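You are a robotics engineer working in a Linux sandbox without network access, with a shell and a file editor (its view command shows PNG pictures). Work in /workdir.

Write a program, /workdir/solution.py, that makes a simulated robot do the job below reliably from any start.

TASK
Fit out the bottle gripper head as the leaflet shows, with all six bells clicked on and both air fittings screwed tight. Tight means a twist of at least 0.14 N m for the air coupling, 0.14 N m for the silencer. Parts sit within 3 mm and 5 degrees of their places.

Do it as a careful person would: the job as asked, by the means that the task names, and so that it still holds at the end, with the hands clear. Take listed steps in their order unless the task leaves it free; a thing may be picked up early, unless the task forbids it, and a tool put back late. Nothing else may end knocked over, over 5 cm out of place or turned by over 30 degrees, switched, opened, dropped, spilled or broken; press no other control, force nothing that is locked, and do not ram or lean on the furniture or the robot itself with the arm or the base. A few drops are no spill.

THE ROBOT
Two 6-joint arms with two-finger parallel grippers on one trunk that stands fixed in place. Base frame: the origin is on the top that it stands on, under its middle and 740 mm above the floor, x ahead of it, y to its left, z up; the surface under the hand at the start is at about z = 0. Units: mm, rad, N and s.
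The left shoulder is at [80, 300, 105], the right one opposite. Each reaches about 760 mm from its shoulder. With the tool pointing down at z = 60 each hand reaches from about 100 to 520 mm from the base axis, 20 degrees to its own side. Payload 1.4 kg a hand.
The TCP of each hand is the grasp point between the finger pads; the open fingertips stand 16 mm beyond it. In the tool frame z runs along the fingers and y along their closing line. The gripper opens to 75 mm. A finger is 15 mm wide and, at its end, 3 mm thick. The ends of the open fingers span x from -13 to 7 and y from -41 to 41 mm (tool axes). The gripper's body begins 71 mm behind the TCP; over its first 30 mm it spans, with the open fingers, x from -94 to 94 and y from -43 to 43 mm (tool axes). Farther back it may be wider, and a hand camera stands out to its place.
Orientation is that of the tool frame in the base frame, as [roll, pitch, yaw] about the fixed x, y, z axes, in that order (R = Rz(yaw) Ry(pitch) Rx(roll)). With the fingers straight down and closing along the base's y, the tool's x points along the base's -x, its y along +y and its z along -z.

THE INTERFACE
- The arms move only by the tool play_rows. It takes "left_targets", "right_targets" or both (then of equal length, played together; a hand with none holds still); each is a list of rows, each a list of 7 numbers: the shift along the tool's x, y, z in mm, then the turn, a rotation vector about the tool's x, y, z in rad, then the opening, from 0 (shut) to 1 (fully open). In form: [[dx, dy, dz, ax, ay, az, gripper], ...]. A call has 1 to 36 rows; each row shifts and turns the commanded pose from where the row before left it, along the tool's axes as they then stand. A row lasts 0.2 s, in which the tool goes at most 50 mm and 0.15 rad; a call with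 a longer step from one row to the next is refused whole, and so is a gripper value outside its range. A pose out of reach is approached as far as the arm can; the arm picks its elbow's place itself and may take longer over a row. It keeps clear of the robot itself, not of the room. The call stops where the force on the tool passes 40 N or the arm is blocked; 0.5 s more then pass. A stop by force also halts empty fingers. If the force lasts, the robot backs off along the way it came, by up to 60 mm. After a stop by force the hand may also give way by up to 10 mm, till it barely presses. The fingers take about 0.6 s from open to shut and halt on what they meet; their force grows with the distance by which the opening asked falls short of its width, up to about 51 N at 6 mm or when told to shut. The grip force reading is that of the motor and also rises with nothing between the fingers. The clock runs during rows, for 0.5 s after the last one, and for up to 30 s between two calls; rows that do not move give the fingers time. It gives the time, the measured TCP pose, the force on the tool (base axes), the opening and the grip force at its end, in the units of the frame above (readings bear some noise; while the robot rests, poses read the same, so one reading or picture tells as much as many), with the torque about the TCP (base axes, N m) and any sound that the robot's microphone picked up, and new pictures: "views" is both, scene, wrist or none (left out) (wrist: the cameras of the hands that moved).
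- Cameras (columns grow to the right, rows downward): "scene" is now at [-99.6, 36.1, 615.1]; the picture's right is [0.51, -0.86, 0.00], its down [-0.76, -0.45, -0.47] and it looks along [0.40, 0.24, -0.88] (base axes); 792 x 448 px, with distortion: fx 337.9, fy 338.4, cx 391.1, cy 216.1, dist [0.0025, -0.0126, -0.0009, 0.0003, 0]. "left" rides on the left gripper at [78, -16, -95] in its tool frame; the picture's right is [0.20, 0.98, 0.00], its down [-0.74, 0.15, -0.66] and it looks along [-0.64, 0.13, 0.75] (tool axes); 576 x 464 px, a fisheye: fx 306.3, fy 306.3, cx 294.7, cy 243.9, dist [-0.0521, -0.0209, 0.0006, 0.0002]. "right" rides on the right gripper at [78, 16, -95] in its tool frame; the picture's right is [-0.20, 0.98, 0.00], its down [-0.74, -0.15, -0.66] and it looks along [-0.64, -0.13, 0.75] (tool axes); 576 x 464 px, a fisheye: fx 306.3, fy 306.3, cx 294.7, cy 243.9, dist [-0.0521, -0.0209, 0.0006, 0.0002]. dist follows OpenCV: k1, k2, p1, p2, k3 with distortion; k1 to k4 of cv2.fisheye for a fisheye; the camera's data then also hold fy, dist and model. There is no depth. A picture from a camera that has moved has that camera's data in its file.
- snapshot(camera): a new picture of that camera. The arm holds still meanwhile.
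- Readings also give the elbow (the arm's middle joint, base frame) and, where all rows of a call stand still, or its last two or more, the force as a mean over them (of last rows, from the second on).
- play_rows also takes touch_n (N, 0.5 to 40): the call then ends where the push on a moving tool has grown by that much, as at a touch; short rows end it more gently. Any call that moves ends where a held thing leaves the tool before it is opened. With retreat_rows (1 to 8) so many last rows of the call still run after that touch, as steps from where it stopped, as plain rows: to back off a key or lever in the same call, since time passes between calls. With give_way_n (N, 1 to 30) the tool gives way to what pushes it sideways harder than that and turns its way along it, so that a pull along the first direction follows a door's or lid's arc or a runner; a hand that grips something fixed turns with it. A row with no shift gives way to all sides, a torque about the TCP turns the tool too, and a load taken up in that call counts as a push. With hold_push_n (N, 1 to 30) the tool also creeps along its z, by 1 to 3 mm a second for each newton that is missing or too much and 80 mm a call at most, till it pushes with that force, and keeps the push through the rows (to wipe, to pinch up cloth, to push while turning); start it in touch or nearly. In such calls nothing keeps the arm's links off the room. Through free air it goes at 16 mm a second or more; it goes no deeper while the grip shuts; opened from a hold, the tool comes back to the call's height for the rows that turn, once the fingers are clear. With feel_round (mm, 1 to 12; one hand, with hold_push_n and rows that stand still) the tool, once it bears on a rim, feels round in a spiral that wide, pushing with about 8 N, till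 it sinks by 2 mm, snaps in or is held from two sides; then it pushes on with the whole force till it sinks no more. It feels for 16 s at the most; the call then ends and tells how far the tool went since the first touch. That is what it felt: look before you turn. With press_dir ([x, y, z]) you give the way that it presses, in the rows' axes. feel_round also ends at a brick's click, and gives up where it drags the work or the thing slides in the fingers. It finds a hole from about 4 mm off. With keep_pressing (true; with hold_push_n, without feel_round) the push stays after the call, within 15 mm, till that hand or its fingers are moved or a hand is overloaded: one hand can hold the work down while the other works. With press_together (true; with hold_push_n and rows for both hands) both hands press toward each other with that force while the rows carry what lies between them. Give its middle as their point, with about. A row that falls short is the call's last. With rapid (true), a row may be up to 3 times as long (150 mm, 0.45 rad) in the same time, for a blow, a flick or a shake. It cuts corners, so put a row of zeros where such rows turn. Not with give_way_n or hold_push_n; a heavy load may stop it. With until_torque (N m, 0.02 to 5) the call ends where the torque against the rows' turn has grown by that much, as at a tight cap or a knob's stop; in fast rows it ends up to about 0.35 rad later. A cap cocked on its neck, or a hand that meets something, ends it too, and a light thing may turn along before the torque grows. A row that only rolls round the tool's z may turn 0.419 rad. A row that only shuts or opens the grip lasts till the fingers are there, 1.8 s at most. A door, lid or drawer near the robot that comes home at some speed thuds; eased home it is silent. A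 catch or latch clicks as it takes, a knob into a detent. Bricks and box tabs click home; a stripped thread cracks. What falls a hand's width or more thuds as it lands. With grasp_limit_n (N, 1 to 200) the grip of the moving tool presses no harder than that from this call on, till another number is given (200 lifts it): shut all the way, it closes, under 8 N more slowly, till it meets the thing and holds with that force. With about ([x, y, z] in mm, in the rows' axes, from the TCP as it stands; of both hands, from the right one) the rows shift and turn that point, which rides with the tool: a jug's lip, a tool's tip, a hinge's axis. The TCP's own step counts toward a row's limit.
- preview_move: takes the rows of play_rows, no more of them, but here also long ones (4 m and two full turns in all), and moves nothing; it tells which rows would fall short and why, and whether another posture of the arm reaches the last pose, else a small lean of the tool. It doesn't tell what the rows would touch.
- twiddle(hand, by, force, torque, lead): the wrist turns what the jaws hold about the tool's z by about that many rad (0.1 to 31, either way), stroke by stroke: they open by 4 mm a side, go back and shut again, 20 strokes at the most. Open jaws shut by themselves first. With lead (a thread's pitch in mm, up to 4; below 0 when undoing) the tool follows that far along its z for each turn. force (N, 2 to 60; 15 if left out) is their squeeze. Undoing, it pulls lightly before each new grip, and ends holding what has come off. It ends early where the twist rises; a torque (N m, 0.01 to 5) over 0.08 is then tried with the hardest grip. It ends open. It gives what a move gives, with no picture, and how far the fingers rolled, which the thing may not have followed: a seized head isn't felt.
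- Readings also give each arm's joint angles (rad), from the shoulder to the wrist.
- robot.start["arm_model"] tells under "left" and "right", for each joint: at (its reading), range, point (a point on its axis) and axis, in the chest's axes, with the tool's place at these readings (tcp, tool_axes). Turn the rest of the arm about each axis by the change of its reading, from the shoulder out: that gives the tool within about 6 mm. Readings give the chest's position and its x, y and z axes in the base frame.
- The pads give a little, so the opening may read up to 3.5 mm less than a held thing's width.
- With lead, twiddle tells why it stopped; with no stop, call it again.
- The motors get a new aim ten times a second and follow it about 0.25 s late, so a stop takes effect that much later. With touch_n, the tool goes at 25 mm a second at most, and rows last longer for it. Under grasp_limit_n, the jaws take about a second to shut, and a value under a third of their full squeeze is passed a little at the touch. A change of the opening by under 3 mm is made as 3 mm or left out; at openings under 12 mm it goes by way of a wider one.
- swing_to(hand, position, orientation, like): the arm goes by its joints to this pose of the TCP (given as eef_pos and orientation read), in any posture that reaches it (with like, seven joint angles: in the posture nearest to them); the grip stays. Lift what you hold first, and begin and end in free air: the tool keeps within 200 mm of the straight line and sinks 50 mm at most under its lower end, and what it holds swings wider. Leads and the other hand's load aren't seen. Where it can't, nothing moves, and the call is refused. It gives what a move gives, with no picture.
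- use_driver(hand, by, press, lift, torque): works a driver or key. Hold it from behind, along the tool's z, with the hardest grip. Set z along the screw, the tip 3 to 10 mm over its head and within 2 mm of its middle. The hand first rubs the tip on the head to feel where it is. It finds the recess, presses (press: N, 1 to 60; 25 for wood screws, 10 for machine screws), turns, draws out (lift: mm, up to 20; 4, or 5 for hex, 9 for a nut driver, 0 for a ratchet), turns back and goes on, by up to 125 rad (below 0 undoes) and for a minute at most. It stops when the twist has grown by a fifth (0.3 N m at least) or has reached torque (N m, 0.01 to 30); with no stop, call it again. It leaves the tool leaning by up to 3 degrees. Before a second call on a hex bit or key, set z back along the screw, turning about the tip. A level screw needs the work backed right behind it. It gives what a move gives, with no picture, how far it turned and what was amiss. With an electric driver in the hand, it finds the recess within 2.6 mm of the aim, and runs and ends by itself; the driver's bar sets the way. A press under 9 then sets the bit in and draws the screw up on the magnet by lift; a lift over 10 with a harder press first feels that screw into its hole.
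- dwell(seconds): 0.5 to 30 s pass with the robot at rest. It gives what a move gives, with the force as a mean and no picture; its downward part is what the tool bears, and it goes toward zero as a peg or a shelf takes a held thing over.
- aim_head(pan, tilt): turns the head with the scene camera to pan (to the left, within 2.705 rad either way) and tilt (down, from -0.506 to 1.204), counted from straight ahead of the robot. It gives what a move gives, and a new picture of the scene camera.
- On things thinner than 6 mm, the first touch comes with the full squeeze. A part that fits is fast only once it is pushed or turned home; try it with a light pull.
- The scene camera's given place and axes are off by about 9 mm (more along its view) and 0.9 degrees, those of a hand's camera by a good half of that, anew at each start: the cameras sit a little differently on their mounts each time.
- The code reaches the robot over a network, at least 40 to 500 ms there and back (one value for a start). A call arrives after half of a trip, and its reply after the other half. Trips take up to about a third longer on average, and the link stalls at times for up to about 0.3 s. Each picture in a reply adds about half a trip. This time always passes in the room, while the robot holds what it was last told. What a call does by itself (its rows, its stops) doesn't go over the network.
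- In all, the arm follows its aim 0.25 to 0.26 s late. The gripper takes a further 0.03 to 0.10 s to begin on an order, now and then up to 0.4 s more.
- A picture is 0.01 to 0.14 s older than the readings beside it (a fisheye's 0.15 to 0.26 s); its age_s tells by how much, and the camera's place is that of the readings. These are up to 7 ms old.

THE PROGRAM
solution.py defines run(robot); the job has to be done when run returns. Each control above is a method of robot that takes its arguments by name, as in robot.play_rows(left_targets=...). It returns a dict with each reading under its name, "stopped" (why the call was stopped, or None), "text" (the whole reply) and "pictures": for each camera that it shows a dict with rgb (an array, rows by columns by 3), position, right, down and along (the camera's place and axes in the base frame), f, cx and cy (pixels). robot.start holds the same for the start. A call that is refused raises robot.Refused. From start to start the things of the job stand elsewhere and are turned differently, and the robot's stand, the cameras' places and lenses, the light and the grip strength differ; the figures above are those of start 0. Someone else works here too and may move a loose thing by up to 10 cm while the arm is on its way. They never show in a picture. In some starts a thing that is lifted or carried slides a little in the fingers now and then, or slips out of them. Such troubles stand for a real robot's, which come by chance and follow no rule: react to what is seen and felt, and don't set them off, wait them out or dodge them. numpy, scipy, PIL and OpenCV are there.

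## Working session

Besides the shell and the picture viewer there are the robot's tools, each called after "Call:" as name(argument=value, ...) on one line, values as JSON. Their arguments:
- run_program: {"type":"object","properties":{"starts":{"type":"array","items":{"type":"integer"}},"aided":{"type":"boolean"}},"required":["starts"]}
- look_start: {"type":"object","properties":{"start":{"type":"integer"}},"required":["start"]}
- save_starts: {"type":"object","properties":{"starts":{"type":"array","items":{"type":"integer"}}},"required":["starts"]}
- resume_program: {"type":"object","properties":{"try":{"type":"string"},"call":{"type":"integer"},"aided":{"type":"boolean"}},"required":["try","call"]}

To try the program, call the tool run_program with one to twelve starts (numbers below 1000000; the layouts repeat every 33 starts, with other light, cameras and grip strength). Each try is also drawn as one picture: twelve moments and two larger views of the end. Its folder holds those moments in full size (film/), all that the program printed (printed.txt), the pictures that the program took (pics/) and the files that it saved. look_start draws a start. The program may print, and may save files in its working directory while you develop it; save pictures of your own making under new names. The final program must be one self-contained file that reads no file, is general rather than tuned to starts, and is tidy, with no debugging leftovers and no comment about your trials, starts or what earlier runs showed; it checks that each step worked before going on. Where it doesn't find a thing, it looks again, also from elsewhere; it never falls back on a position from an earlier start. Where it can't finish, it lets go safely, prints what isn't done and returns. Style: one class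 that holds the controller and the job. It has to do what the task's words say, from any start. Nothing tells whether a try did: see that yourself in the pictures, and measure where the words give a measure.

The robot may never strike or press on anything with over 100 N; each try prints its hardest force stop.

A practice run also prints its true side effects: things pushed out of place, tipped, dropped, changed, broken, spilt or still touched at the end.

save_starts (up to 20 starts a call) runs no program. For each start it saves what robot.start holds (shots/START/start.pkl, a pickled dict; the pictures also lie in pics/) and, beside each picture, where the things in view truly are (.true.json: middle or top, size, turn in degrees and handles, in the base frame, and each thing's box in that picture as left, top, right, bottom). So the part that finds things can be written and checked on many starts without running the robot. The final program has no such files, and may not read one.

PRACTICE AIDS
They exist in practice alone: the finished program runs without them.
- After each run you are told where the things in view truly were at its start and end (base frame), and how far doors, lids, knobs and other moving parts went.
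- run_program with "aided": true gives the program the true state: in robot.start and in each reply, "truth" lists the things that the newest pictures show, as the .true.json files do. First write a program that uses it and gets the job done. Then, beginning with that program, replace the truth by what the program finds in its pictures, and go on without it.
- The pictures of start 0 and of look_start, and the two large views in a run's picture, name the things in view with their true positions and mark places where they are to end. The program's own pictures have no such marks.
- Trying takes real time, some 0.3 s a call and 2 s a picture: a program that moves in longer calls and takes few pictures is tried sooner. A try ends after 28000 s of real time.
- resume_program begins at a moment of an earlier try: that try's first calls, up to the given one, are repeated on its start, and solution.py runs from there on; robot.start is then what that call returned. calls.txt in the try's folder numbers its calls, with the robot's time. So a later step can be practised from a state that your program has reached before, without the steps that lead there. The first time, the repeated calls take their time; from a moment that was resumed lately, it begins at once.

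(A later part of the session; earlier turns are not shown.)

Call:
run_program(starts=[49,50,53,56,57,58,59,60,63,66,67,68])

```text
start 49: the program ran to its end; ended at 1595 s after 897 calls; force stops 0; side effects: none; picture: runs/025_start49/film.png
truly, at the start (base frame, mm): centring pin middle [396.0, -385.0, 18.0], turned 11.0 degrees; rubber sleeve middle [432.0, 30.0, 17.0], turned -61.0 degrees; centring pin middle [255.0, -176.0, 18.0], turned -36.0 degrees; rubber sleeve middle [376.0, -186.0, 17.0], turned 151.0 degrees; centring pin middle [87.0, -47.0, 18.0], turned -56.0 degrees; rubber sleeve middle [230.0, -409.0, 17.0], turned 70.0 degrees; centring pin middle [175.0, -103.0, 18.0], turned -103.0 degrees; rubber sleeve middle [443.0, 126.0, 17.0], turned 14.0 degrees; centring pin middle [352.0, -319.0, 18.0], turned 65.0 degrees; rubber sleeve middle [491.0, -38.0, 17.0], turned 116.0 degrees; centring pin middle [461.0, -274.0, 18.0], turned -109.0 degrees; rubber sleeve middle [181.0, -211.0, 17.0], turned 59.0 degrees; guide bell middle [192.0, 45.0, 25.0], turned -96.0 degrees; guide bell middle [454.0, 396.0, 25.0], turned -80.0 degrees; guide bell middle [423.0, 545.0, 25.0], turned 84.0 degrees; guide bell middle [112.0, 45.0, 25.0], turned -97.0 degrees
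truly, at the end (base frame, mm): centring pin middle [264.0, 133.0, 52.0], turned 86.0 degrees; rubber sleeve middle [346.0, -33.0, 56.0], turned -64.0 degrees; centring pin middle [346.0, -33.0, 52.0], turned -20.0 degrees; rubber sleeve middle [264.0, 133.0, 56.0], turned 179.0 degrees; centring pin middle [264.0, -33.0, 52.0], turned 140.0 degrees; rubber sleeve middle [264.0, 50.0, 56.0], turned 172.0 degrees; centring pin middle [264.0, 50.0, 52.0], turned -103.0 degrees; rubber sleeve middle [264.0, -32.0, 56.0], turned 3.0 degrees; centring pin middle [346.0, 50.0, 52.0], turned 110.0 degrees; rubber sleeve middle [346.0, 132.0, 56.0], turned 124.0 degrees; centring pin middle [346.0, 133.0, 52.0], turned -55.0 degrees; rubber sleeve middle [346.0, 50.0, 56.0], turned 91.0 degrees; guide bell middle [346.0, 50.0, 71.0], turned -51.0 degrees; guide bell middle [264.0, 50.0, 71.0], turned -31.0 degrees; guide bell middle [346.0, 133.0, 71.0], turned 31.0 degrees; guide bell middle [346.0, -33.0, 71.0], turned -36.0 degrees
[897] 6 mishaps; The head is fitted out.

start 50: the program ran to its end; ended at 1737 s after 833 calls; force stops 0; side effects: neck bell on the floor; picture: runs/025_start50/film.png
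truly, at the start (base frame, mm): centring pin middle [374.0, -94.0, 18.0], turned 123.0 degrees; rubber sleeve middle [165.0, 98.0, 17.0], turned 22.0 degrees; centring pin middle [468.0, 153.0, 18.0], turned 174.0 degrees; rubber sleeve middle [610.0, -205.0, 17.0], turned -129.0 degrees; centring pin middle [37.0, -87.0, 18.0], turned 96.0 degrees; rubber sleeve middle [301.0, -140.0, 17.0], turned -36.0 degrees; centring pin middle [291.0, -64.0, 18.0], turned -105.0 degrees; rubber sleeve middle [94.0, 22.0, 17.0], turned -15.0 degrees; centring pin middle [530.0, -142.0, 18.0], turned -50.0 degrees; rubber sleeve middle [433.0, -14.0, 17.0], turned 58.0 degrees; centring pin middle [170.0, -88.0, 18.0], turned -178.0 degrees; rubber sleeve middle [305.0, -224.0, 17.0], turned 28.0 degrees; guide bell middle [342.0, 570.0, 25.0], turned -139.0 degrees; guide bell middle [444.0, 572.0, 25.0], turned 173.0 degrees; guide bell middle [259.0, 370.0, 25.0], turned -157.0 degrees; guide bell middle [454.0, 354.0, 25.0], turned 6.0 degrees
truly, at the end (base frame, mm): centring pin middle [264.0, 150.0, 52.0], turned 154.0 degrees; rubber sleeve middle [346.0, 68.0, 56.0], turned 60.0 degrees; rubber sleeve middle [263.0, 232.0, 56.0], turned -23.0 degrees; rubber sleeve middle [264.0, 67.0, 56.0], turned -23.0 degrees; centring pin middle [264.0, 68.0, 52.0], turned -90.0 degrees; rubber sleeve middle [346.0, 233.0, 56.0], turned 56.0 degrees; centring pin middle [264.0, 232.0, 52.0], turned 40.0 degrees; rubber sleeve middle [346.0, 150.0, 56.0], turned 67.0 degrees; rubber sleeve middle [263.0, 150.0, 56.0], turned 102.0 degrees; guide bell middle [346.0, 67.0, 71.0], turned 146.0 degrees; guide bell middle [346.0, 150.0, 71.0], turned 113.0 degrees; guide bell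 middle [346.0, 232.0, 71.0], turned 162.0 degrees; guide bell middle [264.0, 150.0, 71.0], turned -36.0 degrees; guide bell middle [264.0, 67.0, 71.0], turned -39.0 degrees; air coupling middle [531.0, 162.0, 14.0], turned -20.0 degrees; silencer middle [114.0, 465.0, 14.0], turned -146.0 degrees
[833] 3 mishaps; Not done: bell, coupling, silencer

start 53: the program ran to its end; ended at 1323 s after 823 calls; force stops 0; side effects: none; picture: runs/025_start53/film.png
truly, at the start (base frame, mm): centring pin middle [250.0, -668.0, 18.0], turned -26.0 degrees; rubber sleeve middle [604.0, -470.0, 17.0], turned 135.0 degrees; centring pin middle [166.0, -260.0, 18.0], turned 159.0 degrees; rubber sleeve middle [565.0, -619.0, 17.0], turned 44.0 degrees; centring pin middle [93.0, -519.0, 18.0], turned 7.0 degrees; rubber sleeve middle [429.0, -751.0, 17.0], turned 179.0 degrees; centring pin middle [495.0, -279.0, 18.0], turned -154.0 degrees; rubber sleeve middle [388.0, -476.0, 17.0], turned 26.0 degrees; centring pin middle [271.0, -483.0, 18.0], turned 4.0 degrees; rubber sleeve middle [446.0, -578.0, 17.0], turned 169.0 degrees; centring pin middle [432.0, -366.0, 18.0], turned 167.0 degrees; rubber sleeve middle [343.0, -552.0, 17.0], turned 62.0 degrees; guide bell middle [301.0, 19.0, 25.0], turned -24.0 degrees; guide bell middle [421.0, -270.0, 25.0], turned 77.0 degrees; guide bell middle [365.0, 129.0, 25.0], turned 176.0 degrees; guide bell middle [147.0, -106.0, 25.0], turned -144.0 degrees
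truly, at the end (base frame, mm): rubber sleeve middle [264.0, -167.0, 56.0], turned 179.0 degrees; rubber sleeve middle [263.0, -332.0, 56.0], turned 57.0 degrees; centring pin middle [264.0, -250.0, 52.0], turned 97.0 degrees; rubber sleeve middle [264.0, -250.0, 56.0], turned -140.0 degrees; rubber sleeve middle [346.0, -167.0, 56.0], turned 64.0 degrees; centring pin middle [264.0, -167.0, 52.0], turned 78.0 degrees; rubber sleeve middle [346.0, -250.0, 56.0], turned -103.0 degrees; rubber sleeve middle [347.0, -333.0, 56.0], turned 92.0 degrees; guide bell middle [346.0, -333.0, 71.0], turned -70.0 degrees; guide bell middle [346.0, -168.0, 71.0], turned 54.0 degrees; guide bell middle [264.0, -332.0, 71.0], turned 130.0 degrees; guide bell middle [346.0, -250.0, 71.0], turned 171.0 degrees; guide bell middle [264.0, -250.0, 71.0], turned -33.0 degrees; guide bell middle [264.0, -168.0, 71.0], turned 127.0 degrees; air coupling middle [305.0, -104.0, 62.0], turned -59.0 degrees; silencer middle [305.0, -396.0, 63.0], turned -87.0 degrees
[823] 4 mishaps; The head is fitted out.

start 56: the program ran to its end; ended at 1664 s after 855 calls; force stops 0; side effects: none; picture: runs/025_start56/film.png
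truly, at the start (base frame, mm): centring pin middle [445.0, 56.0, 18.0], turned 169.0 degrees; rubber sleeve middle [422.0, -195.0, 17.0], turned -81.0 degrees; centring pin middle [203.0, -378.0, 18.0], turned -71.0 degrees; rubber sleeve middle [256.0, -193.0, 17.0], turned 86.0 degrees; centring pin middle [526.0, -360.0, 18.0], turned 154.0 degrees; rubber sleeve middle [273.0, -444.0, 17.0], turned -68.0 degrees; centring pin middle [430.0, -400.0, 18.0], turned -44.0 degrees; rubber sleeve middle [152.0, -164.0, 17.0], turned 73.0 degrees; centring pin middle [355.0, -369.0, 18.0], turned 100.0 degrees; rubber sleeve middle [326.0, -146.0, 17.0], turned -2.0 degrees; centring pin middle [489.0, -94.0, 18.0], turned 18.0 degrees; rubber sleeve middle [520.0, -241.0, 17.0], turned -41.0 degrees; guide bell middle [167.0, 0.0, 25.0], turned 102.0 degrees; guide bell middle [203.0, 452.0, 25.0], turned 47.0 degrees; guide bell middle [294.0, 519.0, 25.0], turned -72.0 degrees; guide bell middle [168.0, 124.0, 25.0], turned 104.0 degrees
truly, at the end (base frame, mm): centring pin middle [264.0, -32.0, 52.0], turned 140.0 degrees; rubber sleeve middle [264.0, 133.0, 56.0], turned -58.0 degrees; centring pin middle [264.0, 50.0, 52.0], turned 64.0 degrees; rubber sleeve middle [264.0, -32.0, 56.0], turned 116.0 degrees; rubber sleeve middle [264.0, 50.0, 56.0], turned 10.0 degrees; rubber sleeve middle [346.0, -33.0, 56.0], turned 109.0 degrees; centring pin middle [264.0, 133.0, 52.0], turned 172.0 degrees; rubber sleeve middle [347.0, 133.0, 56.0], turned 10.0 degrees; rubber sleeve middle [347.0, 50.0, 56.0], turned 3.0 degrees; guide bell middle [346.0, 50.0, 71.0], turned 132.0 degrees; guide bell middle [264.0, -33.0, 71.0], turned -58.0 degrees; guide bell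 middle [346.0, -33.0, 71.0], turned -176.0 degrees; guide bell middle [264.0, 50.0, 71.0], turned 150.0 degrees; guide bell middle [264.0, 133.0, 71.0], turned -89.0 degrees; guide bell middle [346.0, 132.0, 71.0], turned 34.0 degrees; air coupling middle [305.0, 196.0, 67.0], turned 120.0 degrees
[855] 4 mishaps; Not done: coupling, silencer

start 57: the program ran to its end; ended at 1892 s after 1006 calls; force stops 0; side effects: none; picture: runs/025_start57/film.png
truly, at the start (base frame, mm): centring pin middle [490.0, -132.0, 18.0], turned 91.0 degrees; rubber sleeve middle [204.0, -343.0, 17.0], turned 118.0 degrees; centring pin middle [634.0, -449.0, 18.0], turned -152.0 degrees; rubber sleeve middle [250.0, -563.0, 17.0], turned -129.0 degrees; centring pin middle [625.0, -540.0, 18.0], turned -55.0 degrees; rubber sleeve middle [189.0, -431.0, 17.0], turned 8.0 degrees; centring pin middle [374.0, -337.0, 18.0], turned 53.0 degrees; rubber sleeve middle [351.0, -403.0, 17.0], turned -70.0 degrees; centring pin middle [84.0, -571.0, 18.0], turned 179.0 degrees; rubber sleeve middle [264.0, -420.0, 17.0], turned 112.0 degrees; centring pin middle [375.0, -511.0, 18.0], turned -13.0 degrees; rubber sleeve middle [463.0, -454.0, 17.0], turned 70.0 degrees; guide bell middle [368.0, 132.0, 25.0], turned -68.0 degrees; guide bell middle [157.0, -107.0, 25.0], turned -72.0 degrees; guide bell middle [180.0, 278.0, 25.0], turned 111.0 degrees; guide bell middle [459.0, 134.0, 25.0], turned 151.0 degrees
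truly, at the end (base frame, mm): centring pin middle [264.0, -150.0, 52.0], turned -106.0 degrees; rubber sleeve middle [263.0, -67.0, 56.0], turned -28.0 degrees; rubber sleeve middle [264.0, -150.0, 56.0], turned 107.0 degrees; centring pin middle [264.0, -68.0, 52.0], turned 173.0 degrees; rubber sleeve middle [346.0, -67.0, 56.0], turned 171.0 degrees; centring pin middle [347.0, -67.0, 52.0], turned 63.0 degrees; guide bell middle [264.0, -150.0, 71.0], turned -99.0 degrees; guide bell middle [346.0, -67.0, 71.0], turned -87.0 degrees; guide bell middle [346.0, -150.0, 71.0], turned -69.0 degrees; guide bell middle [264.0, -68.0, 71.0], turned 107.0 degrees; guide bell middle [264.0, -233.0, 71.0], turned 166.0 degrees; guide bell middle [346.0, -233.0, 71.0], turned 155.0 degrees; air coupling middle [305.0, -4.0, 62.0], turned -76.0 degrees; silencer middle [350.0, -141.0, 96.0], turned 168.0 degrees
[1006] 6 mishaps; Not done: silencer

start 58: the program ran to its end; ended at 1600 s after 890 calls; force stops 0; side effects: none; picture: runs/025_start58/film.png
truly, at the start (base frame, mm): centring pin middle [262.0, -266.0, 18.0], turned -57.0 degrees; rubber sleeve middle [98.0, -156.0, 17.0], turned -38.0 degrees; centring pin middle [471.0, 276.0, 18.0], turned 80.0 degrees; rubber sleeve middle [108.0, -34.0, 17.0], turned 131.0 degrees; centring pin middle [527.0, -63.0, 18.0], turned 85.0 degrees; rubber sleeve middle [434.0, 41.0, 17.0], turned 11.0 degrees; centring pin middle [493.0, 148.0, 18.0], turned -99.0 degrees; rubber sleeve middle [276.0, 45.0, 17.0], turned -72.0 degrees; centring pin middle [290.0, -56.0, 18.0], turned 49.0 degrees; rubber sleeve middle [546.0, -215.0, 17.0], turned 125.0 degrees; centring pin middle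 [446.0, -97.0, 18.0], turned -128.0 degrees; rubber sleeve middle [73.0, 132.0, 17.0], turned -107.0 degrees; guide bell middle [356.0, 561.0, 25.0], turned -96.0 degrees; guide bell middle [114.0, 555.0, 25.0], turned -8.0 degrees; guide bell middle [318.0, 458.0, 25.0], turned -1.0 degrees; guide bell middle [308.0, 674.0, 25.0], turned -99.0 degrees
truly, at the end (base frame, mm): centring pin middle [264.0, 250.0, 52.0], turned 94.0 degrees; rubber sleeve middle [264.0, 332.0, 56.0], turned 15.0 degrees; rubber sleeve middle [346.0, 168.0, 56.0], turned -175.0 degrees; rubber sleeve middle [347.0, 250.0, 56.0], turned 30.0 degrees; rubber sleeve middle [347.0, 332.0, 56.0], turned -9.0 degrees; rubber sleeve middle [264.0, 167.0, 56.0], turned 170.0 degrees; centring pin middle [264.0, 168.0, 52.0], turned -98.0 degrees; rubber sleeve middle [264.0, 250.0, 56.0], turned -54.0 degrees; guide bell middle [346.0, 168.0, 71.0], turned -170.0 degrees; guide bell middle [264.0, 250.0, 71.0], turned 42.0 degrees; guide bell middle [346.0, 333.0, 71.0], turned -61.0 degrees; guide bell middle [346.0, 250.0, 71.0], turned 180.0 degrees; guide bell middle [264.0, 167.0, 71.0], turned -19.0 degrees; guide bell middle [264.0, 333.0, 71.0], turned 75.0 degrees; air coupling middle [305.0, 396.0, 62.0], turned -141.0 degrees; silencer middle [305.0, 104.0, 63.0], turned -58.0 degrees
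[890] 5 mishaps; The head is fitted out.

start 59: the program ran to its end; ended at 1998 s after 983 calls; force stops 0; side effects: none; picture: runs/025_start59/film.png
truly, at the start (base frame, mm): centring pin middle [392.0, 225.0, 18.0], turned 84.0 degrees; rubber sleeve middle [406.0, -176.0, 17.0], turned 140.0 degrees; centring pin middle [218.0, -199.0, 18.0], turned 57.0 degrees; rubber sleeve middle [369.0, -71.0, 17.0], turned -174.0 degrees; centring pin middle [303.0, -195.0, 18.0], turned 87.0 degrees; rubber sleeve middle [146.0, 55.0, 17.0], turned -123.0 degrees; centring pin middle [147.0, -9.0, 18.0], turned -85.0 degrees; rubber sleeve middle [432.0, -7.0, 17.0], turned 67.0 degrees; centring pin middle [583.0, -116.0, 18.0], turned -98.0 degrees; rubber sleeve middle [461.0, -104.0, 17.0], turned 47.0 degrees; centring pin middle [417.0, -332.0, 18.0], turned 143.0 degrees; rubber sleeve middle [129.0, -155.0, 17.0], turned 80.0 degrees; guide bell middle [407.0, 112.0, 25.0], turned -47.0 degrees; guide bell middle [327.0, 464.0, 25.0], turned -117.0 degrees; guide bell middle [43.0, 520.0, 25.0], turned 16.0 degrees; guide bell middle [251.0, 587.0, 25.0], turned -47.0 degrees
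truly, at the end (base frame, mm): rubber sleeve middle [264.0, 150.0, 56.0], turned 173.0 degrees; centring pin middle [264.0, 67.0, 52.0], turned 117.0 degrees; rubber sleeve middle [264.0, 67.0, 56.0], turned -4.0 degrees; rubber sleeve middle [346.0, 67.0, 56.0], turned -83.0 degrees; rubber sleeve middle [347.0, 232.0, 56.0], turned 85.0 degrees; rubber sleeve middle [264.0, 232.0, 56.0], turned 126.0 degrees; centring pin middle [264.0, 150.0, 52.0], turned -157.0 degrees; rubber sleeve middle [346.0, 151.0, 56.0], turned 118.0 degrees; guide bell middle [346.0, 150.0, 71.0], turned -62.0 degrees; guide bell middle [264.0, 232.0, 71.0], turned -2.0 degrees; guide bell middle [264.0, 67.0, 71.0], turned -149.0 degrees; guide bell middle [346.0, 67.0, 71.0], turned -136.0 degrees; guide bell middle [346.0, 232.0, 71.0], turned 88.0 degrees; guide bell middle [264.0, 150.0, 71.0], turned -75.0 degrees; air coupling middle [305.0, 296.0, 62.0], turned 63.0 degrees; silencer middle [305.0, 4.0, 63.0], turned -47.0 degrees
[983] 5 mishaps; The head is fitted out.

start 60: the program ran to its end; ended at 1796 s after 870 calls; force stops 0; side effects: none; picture: runs/025_start60/film.png
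truly, at the start (base frame, mm): centring pin middle [219.0, -262.0, 18.0], turned -26.0 degrees; rubber sleeve middle [317.0, -501.0, 17.0], turned 42.0 degrees; centring pin middle [589.0, -583.0, 18.0], turned 51.0 degrees; rubber sleeve middle [233.0, -656.0, 17.0], turned 50.0 degrees; centring pin middle [473.0, -178.0, 18.0], turned -102.0 degrees; rubber sleeve middle [164.0, -487.0, 17.0], turned 121.0 degrees; centring pin middle [575.0, -511.0, 18.0], turned -51.0 degrees; rubber sleeve middle [231.0, -400.0, 17.0], turned 121.0 degrees; rubber sleeve middle [462.0, -400.0, 17.0], turned -55.0 degrees; centring pin middle [367.0, -386.0, 18.0], turned 158.0 degrees; rubber sleeve middle [479.0, -492.0, 17.0], turned 39.0 degrees; guide bell middle [593.0, 193.0, 25.0], turned 52.0 degrees; guide bell middle [415.0, 132.0, 25.0], turned -156.0 degrees; guide bell middle [417.0, -17.0, 25.0], turned 7.0 degrees; guide bell middle [90.0, 73.0, 25.0], turned -40.0 degrees; guide bell middle [219.0, 334.0, 25.0], turned -161.0 degrees
truly, at the end (base frame, mm): rubber sleeve middle [347.0, -200.0, 56.0], turned 98.0 degrees; centring pin middle [264.0, -200.0, 52.0], turned 111.0 degrees; rubber sleeve middle [346.0, -283.0, 56.0], turned 109.0 degrees; rubber sleeve middle [264.0, -200.0, 56.0], turned -134.0 degrees; centring pin middle [263.0, -118.0, 52.0], turned 8.0 degrees; rubber sleeve middle [264.0, -117.0, 56.0], turned -156.0 degrees; rubber sleeve middle [347.0, -117.0, 56.0], turned -16.0 degrees; rubber sleeve middle [264.0, -282.0, 56.0], turned 82.0 degrees; guide bell middle [264.0, -200.0, 71.0], turned -38.0 degrees; guide bell middle [264.0, -118.0, 71.0], turned 171.0 degrees; guide bell middle [346.0, -118.0, 71.0], turned 7.0 degrees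; guide bell middle [346.0, -200.0, 71.0], turned -35.0 degrees; guide bell middle [346.0, -282.0, 71.0], turned 19.0 degrees; guide bell middle [264.0, -283.0, 71.0], turned -46.0 degrees; air coupling middle [305.0, -54.0, 62.0], turned -151.0 degrees; silencer middle [305.0, -346.0, 63.0], turned -81.0 degrees
[870] 5 mishaps; The head is fitted out.

start 63: the program ran to its end; ended at 2269 s after 1141 calls; force stops 0; side effects: none; picture: runs/025_start63/film.png
truly, at the start (base frame, mm): centring pin middle [321.0, -149.0, 18.0], turned -85.0 degrees; rubber sleeve middle [322.0, -292.0, 17.0], turned 40.0 degrees; centring pin middle [155.0, -188.0, 18.0], turned 49.0 degrees; rubber sleeve middle [175.0, -17.0, 17.0], turned -95.0 degrees; centring pin middle [654.0, -222.0, 18.0], turned 28.0 degrees; centring pin middle [248.0, -142.0, 18.0], turned 166.0 degrees; rubber sleeve middle [461.0, -282.0, 17.0], turned 150.0 degrees; centring pin middle [249.0, -221.0, 18.0], turned -89.0 degrees; rubber sleeve middle [419.0, -171.0, 17.0], turned -156.0 degrees; centring pin middle [401.0, -378.0, 18.0], turned -88.0 degrees; rubber sleeve middle [87.0, -102.0, 17.0], turned -147.0 degrees; guide bell middle [168.0, 68.0, 25.0], turned 112.0 degrees; guide bell middle [284.0, 291.0, 25.0], turned 142.0 degrees; guide bell middle [300.0, 506.0, 25.0], turned -141.0 degrees; guide bell middle [414.0, 67.0, 25.0], turned 86.0 degrees; guide bell middle [393.0, 244.0, 25.0], turned -46.0 degrees
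truly, at the end (base frame, mm): rubber sleeve middle [347.0, 132.0, 56.0], turned 25.0 degrees; centring pin middle [264.0, 50.0, 52.0], turned 99.0 degrees; rubber sleeve middle [264.0, 50.0, 56.0], turned -125.0 degrees; rubber sleeve middle [263.0, -33.0, 56.0], turned 0.0 degrees; centring pin middle [263.0, -33.0, 52.0], turned 8.0 degrees; rubber sleeve middle [347.0, 50.0, 56.0], turned -163.0 degrees; rubber sleeve middle [264.0, 133.0, 56.0], turned -127.0 degrees; centring pin middle [264.0, 133.0, 52.0], turned -13.0 degrees; rubber sleeve middle [346.0, -33.0, 56.0], turned -163.0 degrees; guide bell middle [264.0, 133.0, 71.0], turned 75.0 degrees; guide bell middle [346.0, 132.0, 71.0], turned 91.0 degrees; guide bell middle [264.0, 50.0, 71.0], turned 1.0 degrees; guide bell middle [346.0, 50.0, 71.0], turned 120.0 degrees; guide bell middle [264.0, -33.0, 71.0], turned -180.0 degrees; guide bell middle [346.0, -33.0, 71.0], turned 136.0 degrees; air coupling middle [305.0, 196.0, 67.0], turned -119.0 degrees
[1141] 13 mishaps; Not done: coupling, silencer

start 66: the program ran to its end; ended at 1996 s after 1014 calls; force stops 0; side effects: neck coupling on the floor; picture: runs/025_start66/film.png
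truly, at the start (base frame, mm): centring pin middle [262.0, 23.0, 18.0], turned -83.0 degrees; rubber sleeve middle [273.0, -50.0, 17.0], turned 67.0 degrees; centring pin middle [495.0, 17.0, 18.0], turned -34.0 degrees; rubber sleeve middle [159.0, 143.0, 17.0], turned 38.0 degrees; centring pin middle [371.0, -103.0, 18.0], turned 16.0 degrees; rubber sleeve middle [235.0, -135.0, 17.0], turned -9.0 degrees; centring pin middle [496.0, 157.0, 18.0], turned -106.0 degrees; rubber sleeve middle [416.0, 244.0, 17.0], turned 14.0 degrees; centring pin middle [358.0, 44.0, 18.0], turned 161.0 degrees; rubber sleeve middle [508.0, -55.0, 17.0], turned 129.0 degrees; centring pin middle [628.0, -50.0, 18.0], turned 151.0 degrees; rubber sleeve middle [308.0, -233.0, 17.0], turned 124.0 degrees; guide bell middle [69.0, 460.0, 25.0], turned 95.0 degrees; guide bell middle [439.0, 723.0, 25.0], turned 56.0 degrees; guide bell middle [243.0, 590.0, 25.0], turned 74.0 degrees; guide bell middle [351.0, 447.0, 25.0], turned 139.0 degrees
truly, at the end (base frame, mm): rubber sleeve middle [264.0, 250.0, 56.0], turned -41.0 degrees; centring pin middle [264.0, 250.0, 52.0], turned -3.0 degrees; rubber sleeve middle [347.0, 250.0, 56.0], turned 37.0 degrees; centring pin middle [264.0, 168.0, 52.0], turned 46.0 degrees; rubber sleeve middle [347.0, 333.0, 56.0], turned 16.0 degrees; rubber sleeve middle [347.0, 167.0, 56.0], turned 7.0 degrees; rubber sleeve middle [263.0, 167.0, 56.0], turned 158.0 degrees; rubber sleeve middle [264.0, 332.0, 56.0], turned -100.0 degrees; guide bell middle [346.0, 250.0, 71.0], turned 50.0 degrees; guide bell middle [264.0, 168.0, 71.0], turned -19.0 degrees; guide bell middle [264.0, 332.0, 71.0], turned 0.0 degrees; guide bell middle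 [346.0, 333.0, 71.0], turned 63.0 degrees; guide bell middle [264.0, 250.0, 71.0], turned -153.0 degrees; guide bell middle [346.0, 167.0, 71.0], turned -58.0 degrees; silencer middle [480.0, 223.0, 14.0], turned -97.0 degrees; pocket pad middle [135.0, -726.0, 39.0], turned -90.0 degrees
[1014] 6 mishaps; Not done: coupling, silencer

start 67: the program ran to its end; ended at 1652 s after 969 calls; force stops 0; side effects: none; picture: runs/025_start67/film.png
truly, at the start (base frame, mm): centring pin middle [556.0, -590.0, 18.0], turned 35.0 degrees; rubber sleeve middle [380.0, -454.0, 17.0], turned 28.0 degrees; centring pin middle [291.0, -453.0, 18.0], turned 137.0 degrees; rubber sleeve middle [471.0, -615.0, 17.0], turned -130.0 degrees; centring pin middle [219.0, -745.0, 18.0], turned -55.0 degrees; rubber sleeve middle [38.0, -501.0, 17.0], turned -117.0 degrees; centring pin middle [399.0, -317.0, 18.0], turned 161.0 degrees; rubber sleeve middle [63.0, -594.0, 17.0], turned -27.0 degrees; centring pin middle [438.0, -525.0, 18.0], turned -66.0 degrees; rubber sleeve middle [285.0, -538.0, 17.0], turned -135.0 degrees; centring pin middle [434.0, -712.0, 18.0], turned -4.0 degrees; rubber sleeve middle [168.0, -280.0, 17.0], turned 64.0 degrees; guide bell middle [601.0, -28.0, 25.0], turned -31.0 degrees; guide bell middle [251.0, 180.0, 25.0], turned 89.0 degrees; guide bell middle [158.0, -60.0, 25.0], turned -93.0 degrees; guide bell middle [420.0, -223.0, 25.0], turned -88.0 degrees
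truly, at the end (base frame, mm): centring pin middle [264.0, -332.0, 52.0], turned 35.0 degrees; rubber sleeve middle [347.0, -333.0, 56.0], turned 31.0 degrees; centring pin middle [347.0, -250.0, 52.0], turned -163.0 degrees; rubber sleeve middle [264.0, -332.0, 56.0], turned -105.0 degrees; centring pin middle [264.0, -168.0, 52.0], turned 35.0 degrees; rubber sleeve middle [263.0, -168.0, 56.0], turned 27.0 degrees; rubber sleeve middle [347.0, -250.0, 56.0], turned 54.0 degrees; rubber sleeve middle [346.0, -168.0, 56.0], turned -92.0 degrees; centring pin middle [264.0, -249.0, 52.0], turned 24.0 degrees; rubber sleeve middle [264.0, -249.0, 56.0], turned -3.0 degrees; guide bell middle [346.0, -250.0, 71.0], turned -16.0 degrees; guide bell middle [264.0, -250.0, 71.0], turned 60.0 degrees; guide bell middle [346.0, -168.0, 71.0], turned -123.0 degrees; guide bell middle [482.0, -194.0, 25.0], turned -112.0 degrees; guide bell middle [264.0, -168.0, 71.0], turned -179.0 degrees; guide bell middle [346.0, -333.0, 71.0], turned -75.0 degrees
[969] 3 mishaps; Not done: bell, coupling, silencer

start 68: the program ran to its end; ended at 1654 s after 897 calls; force stops 0; side effects: none; picture: runs/025_start68/film.png
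truly, at the start (base frame, mm): centring pin middle [139.0, 236.0, 18.0], turned -26.0 degrees; rubber sleeve middle [211.0, 300.0, 17.0], turned 108.0 degrees; centring pin middle [614.0, -23.0, 18.0], turned -163.0 degrees; rubber sleeve middle [414.0, 198.0, 17.0], turned 172.0 degrees; centring pin middle [565.0, -90.0, 18.0], turned -170.0 degrees; rubber sleeve middle [80.0, -96.0, 17.0], turned -129.0 degrees; centring pin middle [416.0, -35.0, 18.0], turned 72.0 degrees; rubber sleeve middle [520.0, -9.0, 17.0], turned -37.0 degrees; centring pin middle [396.0, -182.0, 18.0], turned -9.0 degrees; rubber sleeve middle [230.0, -69.0, 17.0], turned -124.0 degrees; centring pin middle [89.0, 2.0, 18.0], turned 35.0 degrees; rubber sleeve middle [312.0, -47.0, 17.0], turned 62.0 degrees; guide bell middle [309.0, 504.0, 25.0], turned 14.0 degrees; guide bell middle [411.0, 473.0, 25.0], turned -102.0 degrees; guide bell middle [547.0, 556.0, 25.0], turned 144.0 degrees; guide bell middle [152.0, 636.0, 25.0], turned 20.0 degrees
truly, at the end (base frame, mm): rubber sleeve middle [264.0, 332.0, 56.0], turned 84.0 degrees; rubber sleeve middle [264.0, 250.0, 56.0], turned -69.0 degrees; rubber sleeve middle [346.0, 250.0, 56.0], turned -15.0 degrees; rubber sleeve middle [264.0, 167.0, 56.0], turned -9.0 degrees; centring pin middle [263.0, 167.0, 52.0], turned 34.0 degrees; rubber sleeve middle [346.0, 168.0, 56.0], turned -73.0 degrees; rubber sleeve middle [347.0, 333.0, 56.0], turned 126.0 degrees; guide bell middle [346.0, 250.0, 71.0], turned -32.0 degrees; guide bell middle [264.0, 250.0, 71.0], turned -65.0 degrees; guide bell middle [264.0, 333.0, 71.0], turned 140.0 degrees; guide bell middle [346.0, 333.0, 71.0], turned -40.0 degrees; guide bell middle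 [346.0, 167.0, 71.0], turned 1.0 degrees; guide bell middle [264.0, 167.0, 71.0], turned 62.0 degrees; air coupling middle [305.0, 396.0, 62.0], turned 151.0 degrees; silencer middle [305.0, 104.0, 63.0], turned 55.0 degrees; pocket pad middle [135.0, -726.0, 39.0], turned -90.0 degrees
[897] 5 mishaps; The head is fitted out.
```

```bash
cd /workdir && for s in 50 56 57 63 66 67; do echo == $s; grep -E '!!|DROP|no plan' runs/025_start$s/say.txt | cut -c1-170; done
```

```text
== 50
[357]   DROPPED bell [376. 278. 164.] [ 71. 121. 164.]
[357] !! Trying again: a swing was stopped: injected drop
[381]   DROPPED bell [363. 171. 162.] [ 55.  14. 162.]
[381] !! Trying again: a swing was stopped: injected drop
[402]   DROPPED bell [334. 255. 166.] [ 28.  99. 166.]
[402] !! Trying again: a swing was stopped: injected drop
[603] bell no plan, missing 1
[650] bell no plan, missing 1
[695] bell no plan, missing 1
[745] bell no plan, missing 1
[785] bell no plan, missing 1
[830] bell no plan, missing 1
[833] !! Not done: bell, coupling, silencer
== 56
[304]   DROPPED bell [310.  71. 161.] [ -1.  25. 161.]
[304] !! Trying again: a swing was stopped: injected drop
[344]   DROPPED bell [368. -17. 159.] [ 58. -63. 159.]
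[344] !! Trying again: a swing was stopped: injected drop
[363]   DROPPED bell [367. -12. 160.] [ 57. -58. 160.]
[363] !! Trying again: a swing was stopped: injected drop
[583]   DROPPED coupling [310. 190. 160.] [ -1. 144. 160.]
[583] !! Trying again: a swing was stopped: injected drop
[629] coupling no plan, missing 1
[680] coupling no plan, missing 1
[731] coupling no plan, missing 1
[771] coupling no plan, missing 1
[813] coupling no plan, missing 1
[854] coupling no plan, missing 1
[855] !! Not done: coupling, silencer
== 57
[315]   DROPPED bell [309.  -9. 161.] [ -5. 140. 161.]
[315] !! Trying again: a swing was stopped: injected drop
[336]   DROPPED bell [376. -84. 163.] [ 63.  67. 163.]
[336] !! Trying again: a swing was stopped: injected drop
[713]   DROPPED silencer [ 344. -168.  170.] [ 34. -18. 170.]
[713] !! Trying again: a swing was stopped: injected drop
[728] !! Trying again: the fingers missed a silencer
[740] !! Trying again: the fingers missed a silencer
[765] !! Trying again: the fingers missed a silencer
[809] silencer no plan, missing 1
[846] silencer no plan, missing 1
[903] silencer no plan, missing 1
[967] silencer no plan, missing 1
[1005] silencer no plan, missing 1
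[1006] !! Not done: silencer
== 63
[34]   DROPPED pin [342. -25. 161.] [ 37. -79. 161.]
[34] !! Trying again: a swing was stopped: injected drop
[51] !! Trying again: the fingers missed a pin
[65] !! Trying again: the fingers missed a pin
[84] !! Trying again: the fingers missed a pin
[101] !! Trying again: the fingers missed a pin
[118] !! Trying again: the fingers missed a pin
[135] !! Trying again: the fingers missed a pin
[349]   DROPPED sleeve [351.  44. 160.] [ 46. -11. 160.]
[349] !! Trying again: a swing was stopped: injected drop
[491] !! Trying again: a move was stopped: stopped in row 5 (right hand): the held thing left the tool; the commanded pose is now the measured one
[561]   DROPPED bell [362.  87. 166.] [ 57.  33. 166.]
[561] !! Trying again: a swing was stopped: injected drop
[580]   DROPPED bell [310.  61. 171.] [  4.   6. 171.]
[580] !! Trying again: a swing was stopped: injected drop
[810] !! Trying again: the robot is in its own way
[864]   DROPPED coupling [305. 200. 161.] [ -2. 145. 161.]
[864] !! Trying again: a swing was stopped: injected drop
[921] coupling no plan, missing 1
[963] coupling no plan, missing 1
[1003] coupling no plan, missing 1
[1046] coupling no plan, missing 1
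[1095] coupling no plan, missing 1
[1140] coupling no plan, missing 1
[1141] !! Not done: coupling, silencer
== 66
[32]   DROPPED pin [330. 156. 161.] [ 39. -81. 161.]
[32] !! Trying again: a swing was stopped: injected drop
[233]   DROPPED sleeve [334.  78. 165.] [  43. -159.  165.]
[233] !! Trying again: a swing was stopped: injected drop
[450]   DROPPED bell [348. 277. 162.] [ 57.  40. 162.]
[450] !! Trying again: a swing was stopped: injected drop
[469]   DROPPED bell [343. 284. 161.] [ 53.  47. 161.]
[469] !! Trying again: a swing was stopped: injected drop
[675] !! Trying again: a swing was stopped: stopped in row 5 (left hand): the held thing left the tool; the commanded pose is now the measured one
[729]   DROPPED coupling [290. 381. 160.] [ -0. 144. 160.]
[729] !! Trying again: a swing was stopped: injected drop
[784] coupling no plan, missing 1
[834] coupling no plan, missing 1
[876] coupling no plan, missing 1
[925] coupling no plan, missing 1
[967] coupling no plan, missing 1
[1013] coupling no plan, missing 1
[1014] !! Not done: coupling, silencer
== 67
[309]   DROPPED bell [ 368. -179.  161.] [ 61.  71. 161.]
[309] !! Trying again: a swing was stopped: injected drop
[393]   DROPPED bell [ 362. -235.  168.] [ 55.  15. 168.]
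[393] !! Trying again: a swing was stopped: injected drop
[412]   DROPPED bell [ 366. -176.  174.] [ 59.  75. 174.]
[412] !! Trying again: a swing was stopped: injected drop
[969] !! Not done: bell, coupling, silencer
```

```bash
cd /workdir && awk -F'[][]' '$2>=410 && $2<=700' runs/025_start67/say.txt | cut -c1-190 | grep -vE 'off \[' | head -120
```

```text
[412]   DROPPED bell [ 366. -176.  174.] [ 59.  75. 174.]
[412] !! Trying again: a swing was stopped: injected drop
[416] search [ 452. -206.   20.] 2.0 {'bell': 1}
[417] search [ 452. -206.   20.] 2.0 {'bell': 1}
[419]   tumbled bell 0.39 (1.0, array([ 395., -231.,   27.]), 90)
[419] search [ 416. -311.   20.] 2.0 {'bell': 1}
[421]   tumbled bell 0.31 (0.58, array([ 512., -248.,   40.]), 72)
[421] search [ 522. -242.   20.] 2.0 {'bell': 1}
[423]   tumbled bell 0.7 (0.8, array([ 526., -252.,   28.]), 89)
[423] bell right cost -0.4 [ 483. -197.    3.] 0 -> [41.26  0.    0.  ] lean 9 w 53.0 t 676.0
[426]   pick (0.85, array([ 0.54,  0.5 , -0.42]), 0)
[426]   grooves [ 3.56 20.8 ]
[426] search [ 487. -206.   20.] 2.0 {'bell': 1, 'silencer': -1}
[427] search [ 487. -206.   20.] 2.0 {'bell': 1, 'silencer': -1}
[430] bell right cost 2.5 [ 484. -196.   -0.] 0 -> [41.26  0.    0.  ] lean 9 w 53.0 t 688.8
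[433]   pick (0.73, array([-0.56, -1.55,  1.97]), 0)
[433]   grooves [ 3.24 27.38]
[433] search [ 487. -206.   20.] 2.0 {'bell': 1}
[434] search [ 487. -206.   20.] 2.0 {'bell': 1}
[437]   tumbled bell 0.26 None
[437] search [ 417. -171.   20.] 2.0 {'bell': 1}
[439] bell right cost 6.0 [ 483. -195.    2.] 0 -> [41.26  0.    0.  ] lean 9 w 53.0 t 708.5
[442]   pick (0.79, array([ 0.85, -2.63,  0.3 ]), 0)
[442]   grooves [ 3.07 18.03]
[442] search [ 487. -206.   20.] 2.0 {'bell': 1, 'silencer': -1}
[443] search [ 487. -206.   20.] 2.0 {'bell': 1, 'silencer': -1}
[446] bell right cost 10.9 [ 483. -197.    2.] 0 -> [41.26  0.    0.  ] lean 9 w 53.0 t 720.5
[449]   pick (0.8, array([-0.01,  0.9 , -0.02]), 0)
[449]   grooves [ 3.14 13.9 ]
[449] search [ 487. -206.   20.] 2.0 {'bell': 1, 'silencer': -1}
[450] search [ 487. -206.   20.] 2.0 {'bell': 1, 'silencer': -1}
[453] bell right cost 10.0 [603. -30.   0.] 0 -> [ 242. -630.   41.] lean 46 w 53.0 t 734.6
[456]   pick (0.93, array([-0.88,  0.42,  0.42]), 0)
[456]   grooves [37.38  2.2 ]
[459]   grip 53.0 53.3 [-1.48  1.42 -0.48]
[464]   held [0.75, 0.89] [-1.43  0.19 -1.68 -0.17 -1.26  0.35]
[464]   grooves [39.33  2.18]
[468] bell right cost -7.2 [ 245. -638.    0.] 0 -> [41.26  0.    0.  ] lean 9 w 53.0 t 763.2
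[472]   pick (0.95, array([ 0.86, -0.3 ,  1.  ]), 0)
[472]   grooves [53.89  3.1 ]
[476]   grip 52.8 54.2 [-1.29  0.49 -0.18]
[481]   plate [-0.03  0.2   0.28]
[481]   held [0.72, 0.77] [ 0.63  0.27 -1.74  0.01 -0.54  0.  ]
[481]   grooves [72.05  1.53]
[490]   sits (0.81, array([-0.65, -0.31,  0.78, -0.24, -0.17, -0.  ]))
[490] bell right cost 3.1 [ 395. -231.   28.] 90 -> [ 261. -570.   37.] lean 14 w 53.0 t 792.5
[494]   pick (0.85, array([-0.86,  0.83,  0.37]), 90)
[494]   grooves [90.64  1.99]
[497]   grip 52.3 53.9 [-0.9   1.08  0.14]
[502]   held [0.84, 0.93] [-1.    0.43  0.44  0.12 -0.26  1.35]
[502]   grooves [152.15   4.31]
[506] bell right cost 57.7 [ 262. -562.   27.] 90 -> [ 295. -585.   35.] lean 0 w 53.0 t 824.0
[510]   pick (0.99, array([ 5.3 ,  1.99, -0.24]), 89)
[510]   grooves [106.73   1.92]
[513]   grip 51.5 54.0 [-1.52  0.54  0.3 ]
[518]   held [0.85, 0.94] [-0.33 -0.04  0.61 -0.    1.46 -0.32]
[518]   grooves [108.66   2.57]
[522] bell right cost 10.0 [ 318. -575.   27.] 90 -> [ 191. -587.   37.] lean 38 w 53.0 t 846.1
[526]   pick (0.94, array([-1.57, -0.81, -0.35]), 90)
[526]   grooves [19.85  6.1 ]
[529]   grip 51.5 54.0 [-0.49 -0.28  0.78]
[534]   held [0.77, 0.79] [0.08 0.09 0.7  0.2  0.33 0.25]
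[538] bell right cost -7.2 [ 191. -587.    0.] 0 -> [ 41.26 -82.52   0.  ] lean 9 w 53.0 t 875.0
[542]   pick (0.93, array([9.71, 5.39, 0.96]), 0)
[542]   grooves [55.34  3.49]
[545]   grip 51.5 54.4 [-0.08  0.71  0.49]
[550]   plate [ 0.14 -0.52  0.12]
[550]   held [0.78, 0.77] [ 0.09  0.21  0.06 -0.02 -0.1   0.  ]
[550]   grooves [70.26  2.05]
[559]   sits (0.91, array([-0.92, -0.12,  0.39, -0.15,  0.28,  0.  ]))
[559] bell right cost 2.9 [ 526. -251.   27.] 89 -> [ 269. -585.   58.] lean 2 w 49.5 t 902.8
[563]   pick (0.91, array([0.09, 1.59, 1.05]), 89)
[563]   grooves [36.95  2.01]
[566]   grip 49.4 54.0 [-0.2   0.24  1.78]
[571]   held [0.86, 0.96] [-0.94  0.31  1.21 -0.65 -0.7  -0.46]
[571]   grooves [81.45  2.59]
[575] bell right cost 14.8 [ 484. -194.    2.] 0 -> [-41.26   0.     0.  ] lean 9 w 53.0 t 932.5
[579]   pick (0.89, array([-0.68, -0.45, -0.12]), 0)
[579]   grooves [ 1.81 18.09]
[579] search [ 487. -206.   20.] 2.0 {'bell': 1}
[580] search [ 487. -206.   20.] 2.0 {'bell': 1}
[583] bell right cost 18.8 [ 484. -196.    2.] 0 -> [-41.26   0.     0.  ] lean 9 w 53.0 t 948.6
[586]   pick (0.91, array([-0.93,  0.52,  0.03]), 0)
[586]   grooves [ 1.39 19.76]
[586] search [ 487. -206.   20.] 2.0 {'bell': 1}
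[587] search [ 487. -206.   20.] 2.0 {'bell': 1}
[590]   tumbled bell None None
[590] search [ 417. -171.   20.] 2.0 {'bell': 1}
[592] bell right cost 22.8 [ 484. -196.    2.] 0 -> [-41.26   0.     0.  ] lean 9 w 53.0 t 967.1
[595]   pick (0.89, array([-0.52,  0.17,  0.49]), 0)
[595]   grooves [ 1.48 28.39]
[595] search [ 487. -206.   20.] 2.0 {'bell': 1}
[596] search [ 487. -206.   20.] 2.0 {'bell': 1}
[599] bell right cost 26.8 [ 483. -194.    1.] 0 -> [-41.26   0.     0.  ] lean 9 w 53.0 t 981.6
[602]   pick (0.87, array([ 0.07, -0.79,  1.18]), 0)
[602]   grooves [ 1.35 11.71]
[602] search [ 487. -206.   20.] 2.0 {'bell': 1}
[603] search [ 487. -206.   20.] 2.0 {'bell': 1}
[606] bell right cost 30.8 [ 483. -196.    1.] 0 -> [-41.26   0.     0.  ] lean 9 w 53.0 t 994.2
[609]   pick (0.82, array([-0.02,  0.71,  0.77]), 1)
[609]   grooves [ 1.83 48.36]
[609] search [ 487. -206.   20.] 2.0 {'bell': 1}
[610] search [ 487. -206.   20.] 2.0 {'bell': 1}
[613] bell right cost 34.8 [ 484. -195.    2.] 0 -> [-41.26   0.     0.  ] lean 9 w 53.0 t 1008.5
[616]   pick (0.9, array([-0.79, -1.32, -0.01]), 0)
[616]   grooves [ 1.63 25.27]
[616] search [ 487. -206.   20.] 2.0 {'bell': 1}
[617] search [ 487. -206.   20.] 2.0 {'bell': 1}
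[620] bell right cost 38.8 [ 483. -196.    1.] 0 -> [-41.26   0.     0.  ] lean 9 w 53.0 t 1023.1
[623]   pick (0.87, array([ 0.27, -0.84,  0.72]), 0)
[623]   grooves [ 1.13 10.49]
[623] search [ 487. -206.   20.] 2.0 {'bell': 1}
[624] search [ 487. -206.   20.] 2.0 {'bell': 1}
[627]   tumbled bell 0.46 (0.6, array([ 503., -188.,   28.]), 89)
[627] search [ 417. -206.   20.] 2.0 {'bell': 1}
[629] bell right cost 42.8 [ 484. -196.    2.] 0 -> [-41.26   0.     0.  ] lean 9 w 53.0 t 1041.5
[632]   pick (0.91, array([-0.67, -0.51,  0.07]), 0)
[632]   grooves [ 1.44 28.2 ]
[632] search [ 487. -206.   20.] 2.0 {'bell': 1}
[633] search [ 487. -206.   20.] 2.0 {'bell': 1}
```

```bash
cd /workdir && awk -F'[][]' '$2>=705 && $2<=850' runs/025_start57/say.txt | cut -c1-190 | grep -vE 'off \[' | head -80
```

```text
[707]   grip 25.5 58.9 [-0.61  1.16 -0.28]
[713]   DROPPED silencer [ 344. -168.  170.] [ 34. -18. 170.]
[713] !! Trying again: a swing was stopped: injected drop
[717] search [ 455. -178.   20.] 2.0 {'silencer': 1}
[718] search [ 455. -178.   20.] 2.0 {'silencer': 1}
[720]   tumbled silencer None (0.61, array([400., -42.,  29.]), 47)
[720] search [423. -72.  20.] 2.0 {'silencer': 1}
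[722]   tumbled silencer None (0.85, array([ 384., -135.,   56.]), 156)
[722] silencer right cost 3.8 [ 384. -135.   56.] 156 -> [ 343. -511.   45.] lean 2 w 26.5 t 1184.8
[725]   pick (0.96, array([6.03, 0.34, 3.39]), 153)
[728]   grip 0.0 40.5 [0.58 0.33 0.56]
[728] !! Trying again: the fingers missed a silencer
[734] silencer right cost 1.4 [ 390. -134.   59.] 153 -> [ 342. -511.   43.] lean 5 w 26.5 t 1203.2
[737]   pick (0.7, array([-5.21,  6.11, -1.43]), 153)
[740]   grip 0.0 40.1 [-0.48 -0.18  1.28]
[740] !! Trying again: the fingers missed a silencer
[748]   tumbled silencer None (0.71, array([ 361., -111.,  110.]), 159)
[748] silencer right cost 4.6 [ 361. -111.  110.] 159 -> [ 342. -508.   43.] lean 14 w 26.5 t 1227.2
[751]   pick (0.33, array([-26.51,  -0.71,  -5.46]), 148)
[751] silencer right cost 15.6 [372. -59.  14.] 90 -> [ 369. -519.   23.] lean 9 w 17 t 1240.3
[755]   pick (0.28, array([-9.97, -2.38, -0.12]), 90)
[755] search [ 422. -107.   20.] 2.0 {'silencer': 1}
[756] search [ 422. -107.   20.] 2.0 {'silencer': 1}
[759]   tumbled silencer 0.65 (0.69, array([378., -91.,  47.]), 125)
[759] silencer right cost 35.2 [368. -58.  14.] 90 -> [ 326. -534.   24.] lean 34 w 17 t 1261.8
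[762]   pick None
[765]   grip 0.0 45.3 [ 0.86 -1.23  0.66]
[765] !! Trying again: the fingers missed a silencer
[773]   tumbled silencer None (0.56, array([ 368., -150.,  123.]), 141)
[773] search [ 456. -143.   20.] 2.0 {'silencer': 1}
[774] search [ 456. -143.   20.] 2.0 {'silencer': 1}
[776]   tumbled silencer None None
[776] search [320.  35.  20.] 2.0 {'silencer': 1}
[778] search [ 454. -213.   20.] 2.0 {'silencer': 1}
[780] search [ 308. -274.   70.] 2.0 {'silencer': 1}
[782] search [314. -26.  70.] 2.0 {'silencer': 1}
[784] search [ 622. -532.   20.] 0.5 {'silencer': 1}
[786] search [119. 425.  20.] 0.5 {'silencer': 1}
[787] search [119. 425.  20.] 0.5 {'silencer': 1}
[790] search [ 687. -743.   20.] 0.5 {'silencer': 1}
[793] search [ 135. -381.   20.] 0.5 {'silencer': 1}
[795] search [ 695. -394.   20.] 0.5 {'silencer': 1}
[798] search [ 172. -311.   20.] 0.5 {'silencer': 1}
[800] search [ 725. -604.   20.] 0.5 {'silencer': 1}
[803] search [ 312. -109.   70.] 0.5 {'silencer': 1}
[805]   tumbled silencer 0.47 None
[805] search [458. -73.  20.] 2.0 {'silencer': 1}
[807]   tumbled silencer None (0.62, array([ 322., -124.,  109.]), 136)
[807] search [566.  65.  20.] 0.5 {'silencer': 1}
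[809] silencer no plan, missing 1
[809] pin []
[809] sleeve []
[809] bell []
[809] coupling []
[809] silencer []
[810] search [ 411. -562.   20.] 1.0 {'silencer': 1}
[811] search [ 235. -628.   20.] 1.0 {'silencer': 1}
[813] search [642. 343.  20.] 1.0 {'silencer': 1}
[814] search [ 654. -673.   20.] 1.0 {'silencer': 1}
[816] search [ 133. -486.   20.] 1.0 {'silencer': 1}
[818] search [154. 424.  20.] 1.0 {'silencer': 1}
[821] search [ 455. -178.   20.] 1.0 {'silencer': 1}
[824]   tumbled silencer 0.47 None
[824] search [458. -73.  20.] 2.0 {'silencer': 1}
[826]   tumbled silencer None None
[826] search [ 312. -109.   70.] 2.0 {'silencer': 1}
[828]   tumbled silencer None (0.68, array([ 381., -135.,   70.]), 122)
[828] search [ 687. -743.   20.] 1.0 {'silencer': 1}
[830] search [ 170. -381.   20.] 1.0 {'silencer': 1}
[832] search [749. 410.  20.] 1.0 {'silencer': 1}
[835] search [ 695. -394.   20.] 1.0 {'silencer': 1}
[838] search [ 523. -250.   20.] 1.0 {'silencer': 1}
[840] search [ 725. -639.   20.] 1.0 {'silencer': 1}
[842] search [706.  96.  20.] 1.0 {'silencer': 1}
[844]   tumbled silencer None (0.35, array([610., -57.,  96.]), 83)
[844] search [314. -26.  70.] 1.0 {'silencer': 1}
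[846]   tumbled silencer 0.45 None
[846] silencer no plan, missing 1
[846] pin []
[846] sleeve []
```

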